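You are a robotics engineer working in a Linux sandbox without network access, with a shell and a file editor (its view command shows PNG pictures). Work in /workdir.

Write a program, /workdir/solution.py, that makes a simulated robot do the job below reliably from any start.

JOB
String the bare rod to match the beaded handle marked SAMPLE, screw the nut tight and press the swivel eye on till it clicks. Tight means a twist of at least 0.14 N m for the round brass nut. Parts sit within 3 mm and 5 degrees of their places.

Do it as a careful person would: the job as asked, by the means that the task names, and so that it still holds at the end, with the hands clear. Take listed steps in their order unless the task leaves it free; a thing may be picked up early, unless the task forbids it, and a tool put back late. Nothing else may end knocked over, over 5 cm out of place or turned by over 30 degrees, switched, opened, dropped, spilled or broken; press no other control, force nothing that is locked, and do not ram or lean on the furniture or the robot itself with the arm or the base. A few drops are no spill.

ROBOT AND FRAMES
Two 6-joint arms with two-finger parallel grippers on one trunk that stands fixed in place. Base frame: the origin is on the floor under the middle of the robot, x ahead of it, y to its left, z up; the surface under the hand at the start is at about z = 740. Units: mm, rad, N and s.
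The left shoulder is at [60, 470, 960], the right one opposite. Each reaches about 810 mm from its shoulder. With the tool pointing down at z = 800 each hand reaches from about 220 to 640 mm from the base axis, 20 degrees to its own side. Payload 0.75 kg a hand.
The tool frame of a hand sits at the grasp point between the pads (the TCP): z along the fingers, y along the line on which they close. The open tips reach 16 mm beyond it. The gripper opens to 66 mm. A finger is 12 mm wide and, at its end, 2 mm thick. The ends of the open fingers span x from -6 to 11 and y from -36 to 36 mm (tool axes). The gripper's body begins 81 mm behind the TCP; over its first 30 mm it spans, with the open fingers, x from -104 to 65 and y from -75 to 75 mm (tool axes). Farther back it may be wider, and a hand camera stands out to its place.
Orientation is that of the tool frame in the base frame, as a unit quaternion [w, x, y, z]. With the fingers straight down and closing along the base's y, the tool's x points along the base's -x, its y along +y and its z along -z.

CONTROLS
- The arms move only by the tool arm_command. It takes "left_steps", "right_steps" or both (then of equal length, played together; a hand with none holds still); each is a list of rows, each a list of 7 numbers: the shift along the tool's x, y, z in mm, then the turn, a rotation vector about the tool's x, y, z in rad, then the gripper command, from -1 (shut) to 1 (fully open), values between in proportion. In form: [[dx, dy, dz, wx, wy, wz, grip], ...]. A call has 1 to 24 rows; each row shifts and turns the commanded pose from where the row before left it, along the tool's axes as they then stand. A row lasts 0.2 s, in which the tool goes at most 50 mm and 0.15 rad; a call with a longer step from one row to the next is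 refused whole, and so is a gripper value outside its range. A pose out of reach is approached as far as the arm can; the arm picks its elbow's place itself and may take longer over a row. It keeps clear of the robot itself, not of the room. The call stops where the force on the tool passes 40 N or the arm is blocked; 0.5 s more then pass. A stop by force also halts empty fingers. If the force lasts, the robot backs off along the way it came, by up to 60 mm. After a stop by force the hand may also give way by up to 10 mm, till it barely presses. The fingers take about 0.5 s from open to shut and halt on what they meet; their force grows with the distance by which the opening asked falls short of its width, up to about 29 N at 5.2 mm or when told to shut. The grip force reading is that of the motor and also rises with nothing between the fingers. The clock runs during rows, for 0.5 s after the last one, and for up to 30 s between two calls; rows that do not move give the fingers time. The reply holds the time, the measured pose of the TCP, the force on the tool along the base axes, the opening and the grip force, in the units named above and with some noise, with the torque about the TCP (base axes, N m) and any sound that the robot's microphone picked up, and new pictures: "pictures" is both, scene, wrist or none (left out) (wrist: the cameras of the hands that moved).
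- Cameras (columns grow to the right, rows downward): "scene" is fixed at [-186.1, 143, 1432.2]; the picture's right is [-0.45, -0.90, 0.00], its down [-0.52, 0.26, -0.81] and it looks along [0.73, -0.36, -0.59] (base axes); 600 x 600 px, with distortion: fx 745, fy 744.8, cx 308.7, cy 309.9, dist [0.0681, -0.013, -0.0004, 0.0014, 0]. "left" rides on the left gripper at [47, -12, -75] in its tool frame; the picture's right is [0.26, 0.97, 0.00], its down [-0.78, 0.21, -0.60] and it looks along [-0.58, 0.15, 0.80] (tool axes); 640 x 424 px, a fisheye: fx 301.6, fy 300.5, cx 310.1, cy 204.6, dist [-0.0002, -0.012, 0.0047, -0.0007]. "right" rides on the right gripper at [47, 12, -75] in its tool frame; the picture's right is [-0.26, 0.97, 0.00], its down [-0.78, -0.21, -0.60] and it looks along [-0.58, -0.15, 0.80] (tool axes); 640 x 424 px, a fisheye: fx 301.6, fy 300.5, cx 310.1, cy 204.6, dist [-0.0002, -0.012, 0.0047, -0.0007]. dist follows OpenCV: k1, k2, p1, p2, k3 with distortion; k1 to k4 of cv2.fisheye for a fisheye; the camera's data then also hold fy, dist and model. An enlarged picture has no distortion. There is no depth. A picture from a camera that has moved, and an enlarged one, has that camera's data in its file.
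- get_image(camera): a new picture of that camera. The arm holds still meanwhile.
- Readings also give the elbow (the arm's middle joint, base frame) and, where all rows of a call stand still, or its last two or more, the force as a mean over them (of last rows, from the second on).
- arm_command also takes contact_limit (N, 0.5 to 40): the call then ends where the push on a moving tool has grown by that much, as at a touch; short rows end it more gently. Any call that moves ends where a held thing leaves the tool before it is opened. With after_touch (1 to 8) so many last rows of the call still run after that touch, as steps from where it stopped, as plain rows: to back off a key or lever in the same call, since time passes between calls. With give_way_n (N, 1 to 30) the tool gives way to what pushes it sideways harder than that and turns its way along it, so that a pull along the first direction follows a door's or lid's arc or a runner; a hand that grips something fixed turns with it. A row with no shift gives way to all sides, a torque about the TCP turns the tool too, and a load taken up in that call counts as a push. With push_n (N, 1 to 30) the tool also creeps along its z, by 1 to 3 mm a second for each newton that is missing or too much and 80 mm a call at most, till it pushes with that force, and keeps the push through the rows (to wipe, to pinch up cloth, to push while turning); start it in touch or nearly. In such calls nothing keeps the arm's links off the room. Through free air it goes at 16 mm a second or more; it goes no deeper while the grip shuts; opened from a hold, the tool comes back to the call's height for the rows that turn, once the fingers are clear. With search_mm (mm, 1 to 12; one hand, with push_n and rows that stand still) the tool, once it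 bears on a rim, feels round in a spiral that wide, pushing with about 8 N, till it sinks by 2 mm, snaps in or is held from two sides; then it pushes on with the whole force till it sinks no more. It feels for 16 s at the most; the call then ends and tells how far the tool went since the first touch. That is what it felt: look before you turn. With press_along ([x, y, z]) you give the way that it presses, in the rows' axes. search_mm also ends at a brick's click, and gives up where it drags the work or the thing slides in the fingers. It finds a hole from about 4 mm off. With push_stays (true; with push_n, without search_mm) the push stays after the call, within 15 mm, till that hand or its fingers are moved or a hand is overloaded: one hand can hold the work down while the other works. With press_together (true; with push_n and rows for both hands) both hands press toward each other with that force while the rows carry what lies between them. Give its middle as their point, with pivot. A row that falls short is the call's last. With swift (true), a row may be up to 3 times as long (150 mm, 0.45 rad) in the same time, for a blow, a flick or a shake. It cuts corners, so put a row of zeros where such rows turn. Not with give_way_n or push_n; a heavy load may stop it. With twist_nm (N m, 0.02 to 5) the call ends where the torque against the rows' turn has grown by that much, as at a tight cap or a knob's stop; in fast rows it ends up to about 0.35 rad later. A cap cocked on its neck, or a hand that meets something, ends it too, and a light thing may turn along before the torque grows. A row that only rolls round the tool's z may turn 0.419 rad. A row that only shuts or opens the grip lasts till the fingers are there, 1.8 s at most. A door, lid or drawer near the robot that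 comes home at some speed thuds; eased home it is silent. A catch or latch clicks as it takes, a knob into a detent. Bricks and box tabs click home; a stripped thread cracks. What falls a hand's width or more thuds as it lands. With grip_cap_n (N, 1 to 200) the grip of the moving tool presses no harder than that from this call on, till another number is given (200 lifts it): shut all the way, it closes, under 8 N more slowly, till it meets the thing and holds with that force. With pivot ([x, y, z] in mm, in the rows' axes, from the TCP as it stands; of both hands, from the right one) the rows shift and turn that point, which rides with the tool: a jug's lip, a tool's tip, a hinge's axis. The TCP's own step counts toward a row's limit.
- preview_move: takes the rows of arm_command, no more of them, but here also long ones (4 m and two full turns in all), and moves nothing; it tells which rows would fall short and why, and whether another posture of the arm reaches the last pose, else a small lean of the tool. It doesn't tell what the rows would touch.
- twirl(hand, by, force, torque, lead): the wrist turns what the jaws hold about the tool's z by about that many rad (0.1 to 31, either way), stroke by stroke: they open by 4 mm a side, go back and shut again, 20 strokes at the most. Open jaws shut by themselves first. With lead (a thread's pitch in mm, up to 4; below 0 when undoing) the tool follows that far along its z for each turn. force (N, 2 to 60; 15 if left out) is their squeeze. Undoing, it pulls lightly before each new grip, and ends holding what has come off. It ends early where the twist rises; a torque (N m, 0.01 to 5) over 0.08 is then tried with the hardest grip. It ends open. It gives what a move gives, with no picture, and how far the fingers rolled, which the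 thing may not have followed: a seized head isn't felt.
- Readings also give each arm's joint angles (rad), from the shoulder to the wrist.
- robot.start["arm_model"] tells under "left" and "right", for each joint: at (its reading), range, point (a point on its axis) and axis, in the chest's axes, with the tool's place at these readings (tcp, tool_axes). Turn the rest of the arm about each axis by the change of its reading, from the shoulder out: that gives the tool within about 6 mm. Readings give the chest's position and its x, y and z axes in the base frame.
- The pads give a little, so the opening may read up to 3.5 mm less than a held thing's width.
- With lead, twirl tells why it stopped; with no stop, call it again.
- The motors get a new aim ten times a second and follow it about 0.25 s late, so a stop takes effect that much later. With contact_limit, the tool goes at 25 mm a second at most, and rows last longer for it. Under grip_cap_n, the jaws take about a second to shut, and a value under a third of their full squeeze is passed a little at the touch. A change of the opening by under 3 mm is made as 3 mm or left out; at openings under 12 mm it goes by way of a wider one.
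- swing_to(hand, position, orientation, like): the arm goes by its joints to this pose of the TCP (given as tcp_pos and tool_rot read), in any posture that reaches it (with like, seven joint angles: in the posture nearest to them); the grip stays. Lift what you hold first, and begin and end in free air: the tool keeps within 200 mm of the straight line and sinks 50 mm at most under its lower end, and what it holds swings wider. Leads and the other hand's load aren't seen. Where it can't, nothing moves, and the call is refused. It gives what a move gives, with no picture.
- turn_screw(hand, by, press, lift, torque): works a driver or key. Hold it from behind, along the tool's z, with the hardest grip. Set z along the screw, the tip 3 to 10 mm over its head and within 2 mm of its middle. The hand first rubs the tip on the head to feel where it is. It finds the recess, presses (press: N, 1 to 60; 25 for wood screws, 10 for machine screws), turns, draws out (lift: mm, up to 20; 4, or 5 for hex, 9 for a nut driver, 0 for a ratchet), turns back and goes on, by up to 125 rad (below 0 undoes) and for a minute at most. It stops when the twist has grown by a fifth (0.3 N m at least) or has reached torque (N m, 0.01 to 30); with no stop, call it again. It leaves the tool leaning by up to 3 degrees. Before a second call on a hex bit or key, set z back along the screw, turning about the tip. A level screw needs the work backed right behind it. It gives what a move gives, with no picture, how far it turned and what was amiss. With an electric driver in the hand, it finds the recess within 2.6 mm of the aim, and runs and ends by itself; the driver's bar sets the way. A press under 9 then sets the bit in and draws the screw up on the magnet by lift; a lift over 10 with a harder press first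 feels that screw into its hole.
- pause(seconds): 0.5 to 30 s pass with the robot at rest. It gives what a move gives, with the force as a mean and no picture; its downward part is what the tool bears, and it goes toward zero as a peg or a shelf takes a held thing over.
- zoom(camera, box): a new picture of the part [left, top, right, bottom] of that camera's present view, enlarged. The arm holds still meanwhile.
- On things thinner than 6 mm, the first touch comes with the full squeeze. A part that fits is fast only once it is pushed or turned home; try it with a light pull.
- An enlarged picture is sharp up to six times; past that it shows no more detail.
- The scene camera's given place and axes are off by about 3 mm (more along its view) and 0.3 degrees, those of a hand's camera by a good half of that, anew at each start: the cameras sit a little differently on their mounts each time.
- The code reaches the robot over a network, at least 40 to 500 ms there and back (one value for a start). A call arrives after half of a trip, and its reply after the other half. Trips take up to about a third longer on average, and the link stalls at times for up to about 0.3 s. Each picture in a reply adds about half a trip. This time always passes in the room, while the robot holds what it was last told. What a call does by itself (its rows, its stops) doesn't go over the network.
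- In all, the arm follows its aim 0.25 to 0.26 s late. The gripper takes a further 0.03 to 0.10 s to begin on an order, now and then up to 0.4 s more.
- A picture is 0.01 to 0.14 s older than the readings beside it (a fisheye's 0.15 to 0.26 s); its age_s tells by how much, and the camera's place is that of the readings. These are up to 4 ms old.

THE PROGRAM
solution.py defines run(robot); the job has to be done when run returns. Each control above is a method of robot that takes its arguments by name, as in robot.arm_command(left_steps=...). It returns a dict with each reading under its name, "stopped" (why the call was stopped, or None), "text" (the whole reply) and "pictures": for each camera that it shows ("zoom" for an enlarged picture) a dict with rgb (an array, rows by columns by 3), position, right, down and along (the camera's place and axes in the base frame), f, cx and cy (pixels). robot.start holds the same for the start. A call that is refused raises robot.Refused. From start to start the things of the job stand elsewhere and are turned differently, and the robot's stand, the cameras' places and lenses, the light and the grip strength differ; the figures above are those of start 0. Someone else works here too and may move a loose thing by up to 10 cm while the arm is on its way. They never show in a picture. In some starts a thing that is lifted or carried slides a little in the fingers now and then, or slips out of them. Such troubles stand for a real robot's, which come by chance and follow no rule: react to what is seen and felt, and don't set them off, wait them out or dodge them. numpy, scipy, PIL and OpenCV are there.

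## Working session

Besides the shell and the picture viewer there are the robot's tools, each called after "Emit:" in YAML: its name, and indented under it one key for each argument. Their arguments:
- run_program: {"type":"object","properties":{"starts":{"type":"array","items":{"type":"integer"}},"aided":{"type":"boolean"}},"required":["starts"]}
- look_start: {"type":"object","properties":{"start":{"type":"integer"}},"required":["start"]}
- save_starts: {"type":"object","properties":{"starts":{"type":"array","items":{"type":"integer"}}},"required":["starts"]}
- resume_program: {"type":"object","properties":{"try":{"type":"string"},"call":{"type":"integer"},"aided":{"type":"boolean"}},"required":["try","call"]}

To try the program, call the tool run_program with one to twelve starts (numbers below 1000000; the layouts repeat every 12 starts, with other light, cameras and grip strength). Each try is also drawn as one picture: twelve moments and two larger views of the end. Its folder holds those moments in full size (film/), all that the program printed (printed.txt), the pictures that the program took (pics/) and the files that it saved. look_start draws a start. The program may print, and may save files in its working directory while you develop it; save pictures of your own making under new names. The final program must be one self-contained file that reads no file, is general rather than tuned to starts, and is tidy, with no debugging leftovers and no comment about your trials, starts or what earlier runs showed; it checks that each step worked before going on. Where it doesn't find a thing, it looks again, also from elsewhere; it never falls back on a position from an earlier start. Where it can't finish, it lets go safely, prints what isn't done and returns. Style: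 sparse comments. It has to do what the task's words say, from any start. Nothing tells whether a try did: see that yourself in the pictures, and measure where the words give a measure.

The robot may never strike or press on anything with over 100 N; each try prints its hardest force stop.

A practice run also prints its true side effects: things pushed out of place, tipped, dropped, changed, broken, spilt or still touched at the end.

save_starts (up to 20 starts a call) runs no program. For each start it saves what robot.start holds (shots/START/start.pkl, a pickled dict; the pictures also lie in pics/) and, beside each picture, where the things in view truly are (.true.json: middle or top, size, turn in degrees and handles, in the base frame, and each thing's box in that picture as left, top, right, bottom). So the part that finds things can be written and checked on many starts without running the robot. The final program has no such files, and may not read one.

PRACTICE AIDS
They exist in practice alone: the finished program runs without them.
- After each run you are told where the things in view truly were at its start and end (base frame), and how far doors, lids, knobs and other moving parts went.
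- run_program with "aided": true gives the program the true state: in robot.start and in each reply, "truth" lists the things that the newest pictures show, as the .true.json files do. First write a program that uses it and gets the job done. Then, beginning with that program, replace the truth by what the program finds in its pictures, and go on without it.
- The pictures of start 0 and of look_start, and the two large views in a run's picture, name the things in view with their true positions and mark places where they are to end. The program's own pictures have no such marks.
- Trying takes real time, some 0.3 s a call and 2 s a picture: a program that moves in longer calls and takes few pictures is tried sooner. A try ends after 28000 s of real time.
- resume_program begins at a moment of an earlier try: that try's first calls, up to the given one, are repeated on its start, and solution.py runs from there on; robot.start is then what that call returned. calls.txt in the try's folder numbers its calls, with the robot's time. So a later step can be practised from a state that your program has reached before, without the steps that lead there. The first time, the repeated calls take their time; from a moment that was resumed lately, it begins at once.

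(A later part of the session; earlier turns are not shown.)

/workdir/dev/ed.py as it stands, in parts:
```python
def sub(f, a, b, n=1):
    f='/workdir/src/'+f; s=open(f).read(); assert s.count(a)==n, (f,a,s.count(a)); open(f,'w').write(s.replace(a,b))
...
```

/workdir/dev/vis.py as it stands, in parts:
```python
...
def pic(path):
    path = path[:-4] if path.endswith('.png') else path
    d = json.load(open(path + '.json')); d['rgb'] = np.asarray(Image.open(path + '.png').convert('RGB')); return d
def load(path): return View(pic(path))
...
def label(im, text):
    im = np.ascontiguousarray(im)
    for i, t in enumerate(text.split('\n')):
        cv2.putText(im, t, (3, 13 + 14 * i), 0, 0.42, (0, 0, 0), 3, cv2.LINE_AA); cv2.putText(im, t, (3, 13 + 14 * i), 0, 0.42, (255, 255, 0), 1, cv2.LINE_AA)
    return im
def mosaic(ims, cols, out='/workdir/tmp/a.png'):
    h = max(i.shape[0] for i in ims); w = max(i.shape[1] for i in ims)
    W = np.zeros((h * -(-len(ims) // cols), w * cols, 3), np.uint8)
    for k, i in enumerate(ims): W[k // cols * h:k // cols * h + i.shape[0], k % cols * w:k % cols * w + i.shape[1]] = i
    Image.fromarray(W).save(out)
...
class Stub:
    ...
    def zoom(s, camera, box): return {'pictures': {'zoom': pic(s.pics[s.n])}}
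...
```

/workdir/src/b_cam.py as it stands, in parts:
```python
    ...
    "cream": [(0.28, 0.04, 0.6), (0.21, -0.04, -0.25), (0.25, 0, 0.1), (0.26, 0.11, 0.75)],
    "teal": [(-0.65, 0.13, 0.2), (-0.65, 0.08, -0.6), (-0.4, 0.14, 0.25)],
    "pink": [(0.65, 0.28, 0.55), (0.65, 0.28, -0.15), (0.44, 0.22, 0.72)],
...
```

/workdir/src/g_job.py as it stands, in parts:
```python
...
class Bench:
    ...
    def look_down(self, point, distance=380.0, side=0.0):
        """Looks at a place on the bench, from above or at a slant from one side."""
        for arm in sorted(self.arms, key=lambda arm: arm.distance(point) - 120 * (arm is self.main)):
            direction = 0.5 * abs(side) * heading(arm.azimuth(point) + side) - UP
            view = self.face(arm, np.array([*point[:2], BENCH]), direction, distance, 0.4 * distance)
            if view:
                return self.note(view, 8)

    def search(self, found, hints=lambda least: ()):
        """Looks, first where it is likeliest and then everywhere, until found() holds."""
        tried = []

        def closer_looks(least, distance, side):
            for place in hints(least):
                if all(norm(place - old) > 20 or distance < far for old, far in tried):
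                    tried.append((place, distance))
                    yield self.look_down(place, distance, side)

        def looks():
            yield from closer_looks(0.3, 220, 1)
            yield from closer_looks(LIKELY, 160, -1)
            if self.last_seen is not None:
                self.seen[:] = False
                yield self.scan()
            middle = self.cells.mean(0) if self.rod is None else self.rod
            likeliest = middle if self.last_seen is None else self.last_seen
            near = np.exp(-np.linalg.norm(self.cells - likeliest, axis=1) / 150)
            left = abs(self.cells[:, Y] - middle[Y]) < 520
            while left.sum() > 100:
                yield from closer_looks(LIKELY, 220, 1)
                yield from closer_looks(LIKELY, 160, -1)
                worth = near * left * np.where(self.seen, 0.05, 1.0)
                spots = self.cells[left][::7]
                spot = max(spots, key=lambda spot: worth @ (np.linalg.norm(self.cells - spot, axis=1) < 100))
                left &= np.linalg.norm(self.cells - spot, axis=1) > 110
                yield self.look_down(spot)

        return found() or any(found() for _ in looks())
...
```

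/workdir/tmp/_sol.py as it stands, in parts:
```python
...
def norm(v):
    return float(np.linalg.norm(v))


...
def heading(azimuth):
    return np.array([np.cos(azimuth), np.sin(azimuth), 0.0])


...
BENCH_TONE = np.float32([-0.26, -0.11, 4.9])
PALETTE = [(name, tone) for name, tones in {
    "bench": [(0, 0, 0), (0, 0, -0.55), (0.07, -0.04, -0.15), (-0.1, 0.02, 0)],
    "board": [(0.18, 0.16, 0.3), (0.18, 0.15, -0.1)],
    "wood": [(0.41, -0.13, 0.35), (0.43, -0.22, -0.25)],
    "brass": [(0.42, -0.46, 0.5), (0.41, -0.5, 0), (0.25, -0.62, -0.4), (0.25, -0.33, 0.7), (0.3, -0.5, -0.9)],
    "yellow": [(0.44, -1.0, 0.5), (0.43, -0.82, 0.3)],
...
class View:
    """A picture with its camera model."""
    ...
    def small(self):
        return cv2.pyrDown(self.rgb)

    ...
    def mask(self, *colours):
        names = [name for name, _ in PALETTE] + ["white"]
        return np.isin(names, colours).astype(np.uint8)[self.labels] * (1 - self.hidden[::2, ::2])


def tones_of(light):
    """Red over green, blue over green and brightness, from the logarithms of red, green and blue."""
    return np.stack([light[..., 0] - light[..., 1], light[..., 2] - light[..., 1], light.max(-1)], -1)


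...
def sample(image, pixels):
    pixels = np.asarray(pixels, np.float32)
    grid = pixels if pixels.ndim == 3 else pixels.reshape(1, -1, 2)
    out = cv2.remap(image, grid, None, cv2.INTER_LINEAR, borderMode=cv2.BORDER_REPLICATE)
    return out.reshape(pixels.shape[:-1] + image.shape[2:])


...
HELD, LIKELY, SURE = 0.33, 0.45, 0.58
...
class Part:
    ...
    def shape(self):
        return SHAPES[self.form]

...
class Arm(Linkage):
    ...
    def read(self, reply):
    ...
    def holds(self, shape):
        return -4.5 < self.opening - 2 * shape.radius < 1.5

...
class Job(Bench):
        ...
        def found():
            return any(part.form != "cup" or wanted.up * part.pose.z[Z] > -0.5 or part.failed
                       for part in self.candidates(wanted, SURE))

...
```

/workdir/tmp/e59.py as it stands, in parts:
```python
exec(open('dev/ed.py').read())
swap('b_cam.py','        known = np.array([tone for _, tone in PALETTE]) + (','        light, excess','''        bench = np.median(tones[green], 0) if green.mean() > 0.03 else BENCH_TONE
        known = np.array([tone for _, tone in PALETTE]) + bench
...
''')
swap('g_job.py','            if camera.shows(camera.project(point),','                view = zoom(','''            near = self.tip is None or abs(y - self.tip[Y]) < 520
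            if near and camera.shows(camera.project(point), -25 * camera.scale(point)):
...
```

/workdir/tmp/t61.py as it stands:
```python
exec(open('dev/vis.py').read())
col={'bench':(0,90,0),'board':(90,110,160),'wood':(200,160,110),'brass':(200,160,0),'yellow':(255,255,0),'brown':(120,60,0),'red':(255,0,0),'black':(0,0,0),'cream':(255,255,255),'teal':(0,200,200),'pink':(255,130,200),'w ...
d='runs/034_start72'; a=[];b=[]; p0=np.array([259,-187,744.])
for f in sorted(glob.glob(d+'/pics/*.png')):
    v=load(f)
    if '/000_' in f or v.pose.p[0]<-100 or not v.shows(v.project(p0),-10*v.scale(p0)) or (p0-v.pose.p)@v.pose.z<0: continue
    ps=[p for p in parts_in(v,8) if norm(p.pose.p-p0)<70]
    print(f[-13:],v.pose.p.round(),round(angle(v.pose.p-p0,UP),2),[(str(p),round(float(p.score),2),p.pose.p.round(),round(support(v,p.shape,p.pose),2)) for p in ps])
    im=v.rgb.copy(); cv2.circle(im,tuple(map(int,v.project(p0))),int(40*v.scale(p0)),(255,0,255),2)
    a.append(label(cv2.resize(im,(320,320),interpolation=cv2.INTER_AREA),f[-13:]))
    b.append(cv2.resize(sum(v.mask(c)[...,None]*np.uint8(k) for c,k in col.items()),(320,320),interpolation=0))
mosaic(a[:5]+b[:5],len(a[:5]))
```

View /workdir/tmp/a.png

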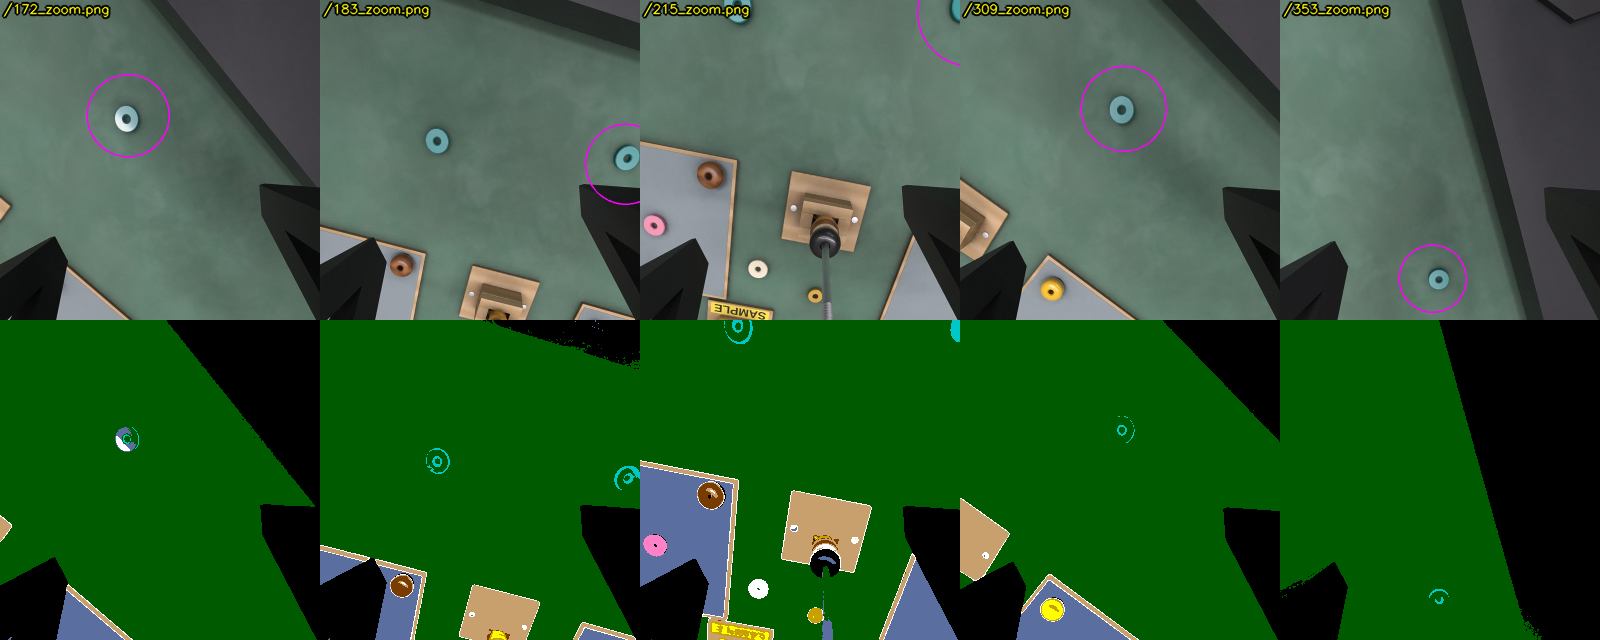

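```bash
cd /workdir && cat > tmp/t62.py <<'E'
exec(open('dev/vis.py').read())
d='runs/034_start72'
for n,px in (('183',(117,141)),('183',(307,158)),('309',(161,110)),('353',(158,280)),('172',(126,119))):
    v=load(f'{d}/pics/{n}_zoom.png')
    tones=tones_of(np.log(v.small+np.float32(8)))
    green=np.all(abs(tones-BENCH_TONE)<[0.15,0.12,0.7],-1)
    bench=np.median(tones[green],0)
    k=v.small.shape[0]/320; c=np.array(px)*k
    ring=np.array([c+7*k*heading(a)[:2] for a in np.arange(16)*np.pi/8])
    t=sample(tones,ring)-bench
    print(n,v.small.shape,'bench',bench,green.mean().round(2),'teal',np.median(t,0),t.std(0),'bench spread',np.percentile(tones[green]-bench,[1,99],axis=0).ravel())
E
OMP_NUM_THREADS=1 timeout 500 python3 tmp/t62.py; ls runs | tail -80 | tr '\n' ' '; ls shots | tr '\n' ' '; nproc; ls runs/033_start60 | head -30; grep -n "teal" runs/033_start6*/trace.txt | head -20
```

```text
183 (320, 320, 3) bench [-0.2  -0.11  4.79] 0.78 teal [-0.17  0.13  0.37] [0.02 0.   0.01] bench spread [-0.04 -0.02 -0.47  0.04  0.02  0.14]
183 (320, 320, 3) bench [-0.2  -0.11  4.79] 0.78 teal [-0.17  0.13  0.43] [0.02 0.   0.01] bench spread [-0.04 -0.02 -0.47  0.04  0.02  0.14]
309 (320, 320, 3) bench [-0.21 -0.11  4.83] 0.77 teal [-0.11  0.13  0.3 ] [0.03 0.   0.02] bench spread [-0.03 -0.02 -0.52  0.04  0.02  0.13]
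353 (320, 320, 3) bench [-0.2  -0.11  4.83] 0.59 teal [-0.15  0.13  0.34] [0.02 0.   0.03] bench spread [-0.04 -0.02 -0.55  0.04  0.02  0.16]
172 (320, 320, 3) bench [-0.21 -0.11  4.82] 0.71 teal [0.05 0.14 0.5 ] [0.08 0.01 0.11] bench spread [-0.03 -0.02 -0.49  0.04  0.02  0.12]
025_start4 026_start10 026_start2 026_start5 026_start6 026_start7 026_start9 027_start5 028_start12 028_start13 028_start14 028_start15 028_start16 028_start17 028_start18 028_start19 028_start20 028_start21 028_start22 028_start23 030_start14 030_start15 030_start20 030_start24 030_start25 030_start26 030_start27 030_start28 030_start29 030_start38 030_start42 030_start43 031_start26 031_start30 031_start31 031_start32 031_start33 031_start34 031_start35 031_start36 031_start37 031_start40 031_start46 031_start47 032_start48 032_start49 032_start50 032_start51 032_start52 032_start53 032_start54 032_start55 032_start56 032_start57 032_start58 032_start59 033_start60 033_start61 033_start62 033_start63 033_start64 033_start65 033_start66 033_start67 033_start68 033_start69 033_start70 033_start71 034_start72 034_start73 034_start74 034_start75 034_start76 034_start77 034_start78 034_start79 034_start80 034_start81 034_start82 034_start83 0 1 10 11 2 24 25 26 27 28 29 3 30 31 32 33 34 35 36 37 38 39 4 40 41 42 43 5 6 7 8 9 2
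calls.txt
film
film.png
job127.pkl
job153.pkl
job179.pkl
job209.pkl
job269.pkl
job300.pkl
job326.pkl
job351.pkl
job380.pkl
job411.pkl
job473.pkl
job477.pkl
job530.pkl
job546.pkl
job65.pkl
job69.pkl
job97.pkl
log.pkl
pics
printed.txt
solution.py
trace.txt
runs/033_start60/trace.txt:3:  note 7 brown bead [ 452. -415.  754.] 0.88; red bead [ 600. -480.  760.] 0.88; teal spacer [ 294. -392.  746.] 0.86; brown bead [ 390. -333.  753.] 0.84; pink spacer [ 525. -482.  748.] 0.79; brass cup [ 464. -543.  750.] 0.77; black bead [ 532. -639.  754.] 0.76; brass nut [ 624. -370.  746.] 0.45; yellow bead [ 660. -393.  755.] 0.45;
runs/033_start60/trace.txt:4:  note 8 red bead [ 603. -482.  759.] 0.89; brown bead [ 452. -416.  753.] 0.87; teal spacer [ 295. -393.  745.] 0.86; brown bead [ 391. -333.  752.] 0.85; pink spacer [ 525. -482.  748.] 0.79; black bead [ 530. -637.  755.] 0.77; brass cup [ 463. -543.  750.] 0.75; brass cup [ 624. -366.  748.] 0.48; yellow bead [ 657. -391.  756.] 0.44;
runs/033_start60/trace.txt:8:  note 12 red bead [ 602. -482.  759.] 0.88; brown bead [ 453. -416.  753.] 0.87; teal spacer [ 295. -393.  745.] 0.86; brown bead [ 390. -333.  753.] 0.86; brass cup [ 462. -541.  751.] 0.80; pink spacer [ 525. -482.  748.] 0.77; black bead [ 530. -637.  755.] 0.75; brass cup [ 555. -345.  737.] 0.40; brass cup [ 536. -332.  750.] 0.38;
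runs/033_start60/trace.txt:24:  handle 28 0.78 0.9 ['brown', 'cream', 'black', 'teal', 'red', 'teal', 'black', 'cream', 'brown']
runs/033_start60/trace.txt:25:  handle 30 0.73 0.9 ['brown', 'cream', 'black', 'teal', 'red', 'teal', 'black', 'cream', 'brown']
runs/033_start60/trace.txt:165:== fetch teal spacer [ 294.73 -392.98  745.33] 0.86 call 153 t 373.7
runs/033_start60/trace.txt:167:  note 155 teal spacer [ 294. -390.  744.] 0.81;
runs/033_start60/trace.txt:168:  inspect 155 teal spacer 0.81 [ 294.31 -389.69  743.91] [-0.42  3.29 -1.42] 2.98
runs/033_start60/trace.txt:171:  inspect 157 teal spacer 0.69 [ 294.84 -389.54  744.28] [0.66 0.19 0.15] 7.37
runs/033_start60/trace.txt:174:  inspect 159 teal spacer 0.66 [ 295.55 -389.83  744.39] [ 0.86 -0.27 -0.08] 8.95
runs/033_start60/trace.txt:194:  spot 179 teal spacer 0.79 0.81 [-1.02 -0.3   0.26] [0. 0. 1.]
runs/033_start60/trace.txt:251:  note 244 teal spacer [ 259. -192.  746.] 0.77; yellow bead [ 472. -135.  750.] 0.77; cream spacer [ 515. -132.  752.] 0.64;
runs/033_start60/trace.txt:252:== fetch teal spacer [ 258.6  -192.    745.75] 0.77 call 244 t 595.1
runs/033_start60/trace.txt:254:  note 246 teal spacer [ 261. -190.  744.] 0.79;
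runs/033_start60/trace.txt:255:  inspect 246 teal spacer 0.79 [ 260.81 -189.92  744.43] [ 2.21  2.07 -1.32] 3.89
runs/033_start60/trace.txt:258:  inspect 248 teal spacer 0.62 [ 261.02 -189.92  744.91] [ 0.19 -0.08  0.42] 7.26
runs/033_start60/trace.txt:261:  inspect 250 teal spacer 0.63 [ 261.25 -190.68  744.91] [ 0.21 -0.75  0.09] 9.69
runs/033_start60/trace.txt:280:  spot 269 teal spacer 0.77 0.77 [-1.15 -0.39 -0.1 ] [0. 0. 1.]
runs/033_start61/trace.txt:3:  note 7 black bead [ 381. -246.  753.] 0.82; brown bead [361. -96. 752.] 0.81; teal spacer [ 433. -150.  748.] 0.78; pink spacer [ 465. -303.  749.] 0.76; brass cup [ 403. -363.  752.] 0.76; black bead [ 542. -698.  746.] 0.37; brown bead [ 530. -163.  752.] 0.36;
runs/033_start61/trace.txt:4:  note 8 black bead [ 377. -241.  755.] 0.83; brown bead [362. -97. 752.] 0.81; pink spacer [ 467. -306.  748.] 0.79; teal spacer [ 432. -149.  749.] 0.78; brass cup [ 401. -361.  752.] 0.77; brass eye [388.  -7. 753.] 0.67; brown bead [ 533. -165.  751.] 0.38; yellow bead [ 672. -201.  758.] 0.38;
```

```bash
cd /workdir && cat > tmp/t63.py <<'E'
exec(open('dev/vis.py').read())
import random
random.seed(1)
fs=[f for r in ('031','032','033','034') for f in glob.glob(f'runs/{r}_*/pics/*zoom.png')]
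print(len(fs)); fs=random.sample(sorted(fs),min(3000,len(fs)))
OLD=list(PALETTE); NEW=OLD+[('teal',(-0.16,0.13,0.35))]
res=[]
for f in fs:
    p=pic(f)
    PALETTE[:]=OLD; v=View(p); a=v.mask('teal')
    PALETTE[:]=NEW; w=View(p); b=w.mask('teal')
    res.append((float((b>a).mean()),float(a.mean()),f))
res.sort(reverse=True); pickle.dump(res,open('tmp/t63.pkl','wb'))
print(np.percentile([r[0] for r in res],[50,75,90,99,100])*100)
ims=[]; cnt={}
for ch,old,f in res:
    k=f.split('/')[1]; cnt[k]=cnt.get(k,0)+1
    if cnt[k]>2: continue
    p=pic(f); PALETTE[:]=OLD; a=View(p).mask('teal'); PALETTE[:]=NEW; w=View(p); b=w.mask('teal')
    im=w.small.copy(); im[b>a]=(255,0,255)
    ims.append(label(cv2.resize(im,(200,200),interpolation=cv2.INTER_AREA),k[4:]+' '+f.split('/')[-1][:4]))
    if len(ims)==40: break
mosaic(ims,8)
E
OMP_NUM_THREADS=1 timeout 560 python3 tmp/t63.py
```

```text
6950
[0.   0.   0.06 1.37 5.25]
```

View /workdir/tmp/a.png

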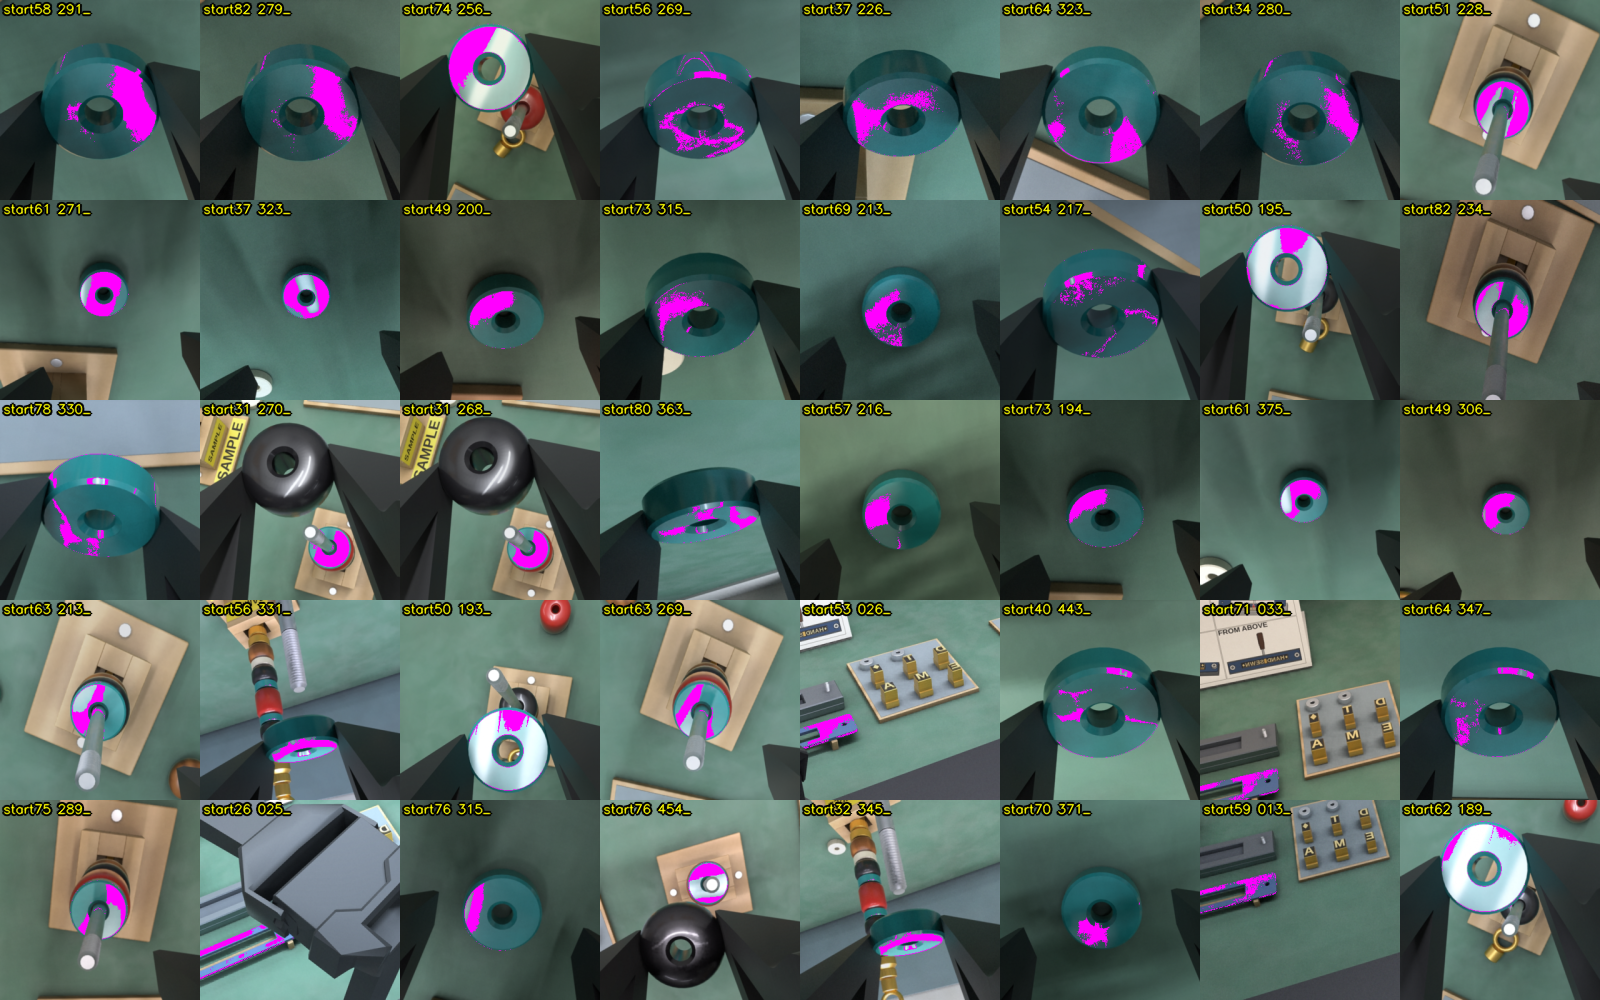

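```bash
cd /workdir && cat dev/ed.py; python3 - <<'E'
exec(open('dev/ed.py').read())
sub('b_cam.py','(-0.4, 0.14, 0.25)],','(-0.4, 0.14, 0.25), (-0.16, 0.13, 0.35)],')
sub('g_job.py','''            left = abs(self.cells[:, Y] - middle[Y]) < 520
            while left.sum() > 100:
                yield from closer_looks(LIKELY, 220, 1)
                yield from closer_looks(LIKELY, 160, -1)
                worth = near * left * np.where(self.seen, 0.05, 1.0)
                spots = self.cells[left][::7]
                spot = max(spots, key=lambda spot: worth @ (np.linalg.norm(self.cells - spot, axis=1) < 100))
                left &= np.linalg.norm(self.cells - spot, axis=1) > 110
                yield self.look_down(spot)
''','''            for least, side in ((LIKELY, 0), (0.3, 1)):
                left = abs(self.cells[:, Y] - middle[Y]) < 520
                while left.sum() > 100:
                    yield from closer_looks(least, 220, 1)
                    yield from closer_looks(LIKELY, 160, -1)
                    worth = near * left * np.where(self.seen, 0.05, 1.0)
                    spots = self.cells[left][::7]
                    spot = max(spots, key=lambda spot: worth @ (np.linalg.norm(self.cells - spot, axis=1) < 100))
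                    left &= np.linalg.norm(self.cells - spot, axis=1) > 110
                    yield self.look_down(spot, side=side)
''')
sub('g_job.py','"""Looks, first where it is likeliest and then everywhere, until found() holds."""','"""Looks where it is likeliest, then everywhere from above and at a slant, until found() holds."""')
E
diff -r src tmp/src_034; OMP_NUM_THREADS=1 timeout 500 python3 tmp/t61.py; tail -3 runs/034_start72/calls.txt | cut -c1-200
```

```text
def sub(f, a, b, n=1):
    f='/workdir/src/'+f; s=open(f).read(); assert s.count(a)==n, (f,a,s.count(a)); open(f,'w').write(s.replace(a,b))
def swap(f, first, upto, new):
    f='/workdir/src/'+f; s=open(f).read(); i=s.index(first); j=s.index(upto,i+1); open(f,'w').write(s[:i]+new+s[j:])
diff -r src/b_cam.py tmp/src_034/b_cam.py
14c14
<     "teal": [(-0.65, 0.13, 0.2), (-0.65, 0.08, -0.6), (-0.4, 0.14, 0.25), (-0.16, 0.13, 0.35)],
---
>     "teal": [(-0.65, 0.13, 0.2), (-0.65, 0.08, -0.6), (-0.4, 0.14, 0.25)],
diff -r src/g_job.py tmp/src_034/g_job.py
110c110
<         """Looks where it is likeliest, then everywhere from above and at a slant, until found() holds."""
---
>         """Looks, first where it is likeliest and then everywhere, until found() holds."""
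128,137c128,136
<             for least, side in ((LIKELY, 0), (0.3, 1)):
<                 left = abs(self.cells[:, Y] - middle[Y]) < 520
<                 while left.sum() > 100:
<                     yield from closer_looks(least, 220, 1)
<                     yield from closer_looks(LIKELY, 160, -1)
<                     worth = near * left * np.where(self.seen, 0.05, 1.0)
<                     spots = self.cells[left][::7]
<                     spot = max(spots, key=lambda spot: worth @ (np.linalg.norm(self.cells - spot, axis=1) < 100))
<                     left &= np.linalg.norm(self.cells - spot, axis=1) > 110
<                     yield self.look_down(spot, side=side)
---
>             left = abs(self.cells[:, Y] - middle[Y]) < 520
>             while left.sum() > 100:
>                 yield from closer_looks(LIKELY, 220, 1)
>                 yield from closer_looks(LIKELY, 160, -1)
>                 worth = near * left * np.where(self.seen, 0.05, 1.0)
>                 spots = self.cells[left][::7]
>                 spot = max(spots, key=lambda spot: worth @ (np.linalg.norm(self.cells - spot, axis=1) < 100))
>                 left &= np.linalg.norm(self.cells - spot, axis=1) > 110
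>                 yield self.look_down(spot)
/172_zoom.png [ 223. -148. 1113.] 0.14 [('teal spacer', 0.46, array([ 262., -186.,  743.]), 0.59)]
/183_zoom.png [ 255. -330. 1114.] 0.37 [('teal spacer', 0.75, array([ 253., -189.,  744.]), 0.75), ('black bead', 0.27, array([ 296., -209.,  753.]), 0.43)]
/215_zoom.png [ 368. -296. 1115.] 0.39 []
/309_zoom.png [ 252. -169. 1115.] 0.05 [('teal spacer', 0.54, array([ 261., -188.,  744.]), 0.54)]
/353_zoom.png [ 265. -308. 1113.] 0.32 [('teal spacer', 0.72, array([ 253., -184.,  740.]), 0.72)]
326 810.1 s zoom
327 811.5 s pause
328 815.6 s arm_command
```

```bash
cd /workdir && python3 dev/final.py && cp solution.py tmp/final_035.py && rm -rf tmp/src_035 && cp -r src tmp/src_035 && diff solution.py tmp/final_034.py | wc -l && df -h . | tail -1
```

```text
unused in outline {'eye'}
never read {'__call__', '__matmul__', 'run', '__str__'}
1979 lines; over 120: 13 over 135: 0
29
/dev/vda        252G  8.7G   73G  11% /
```

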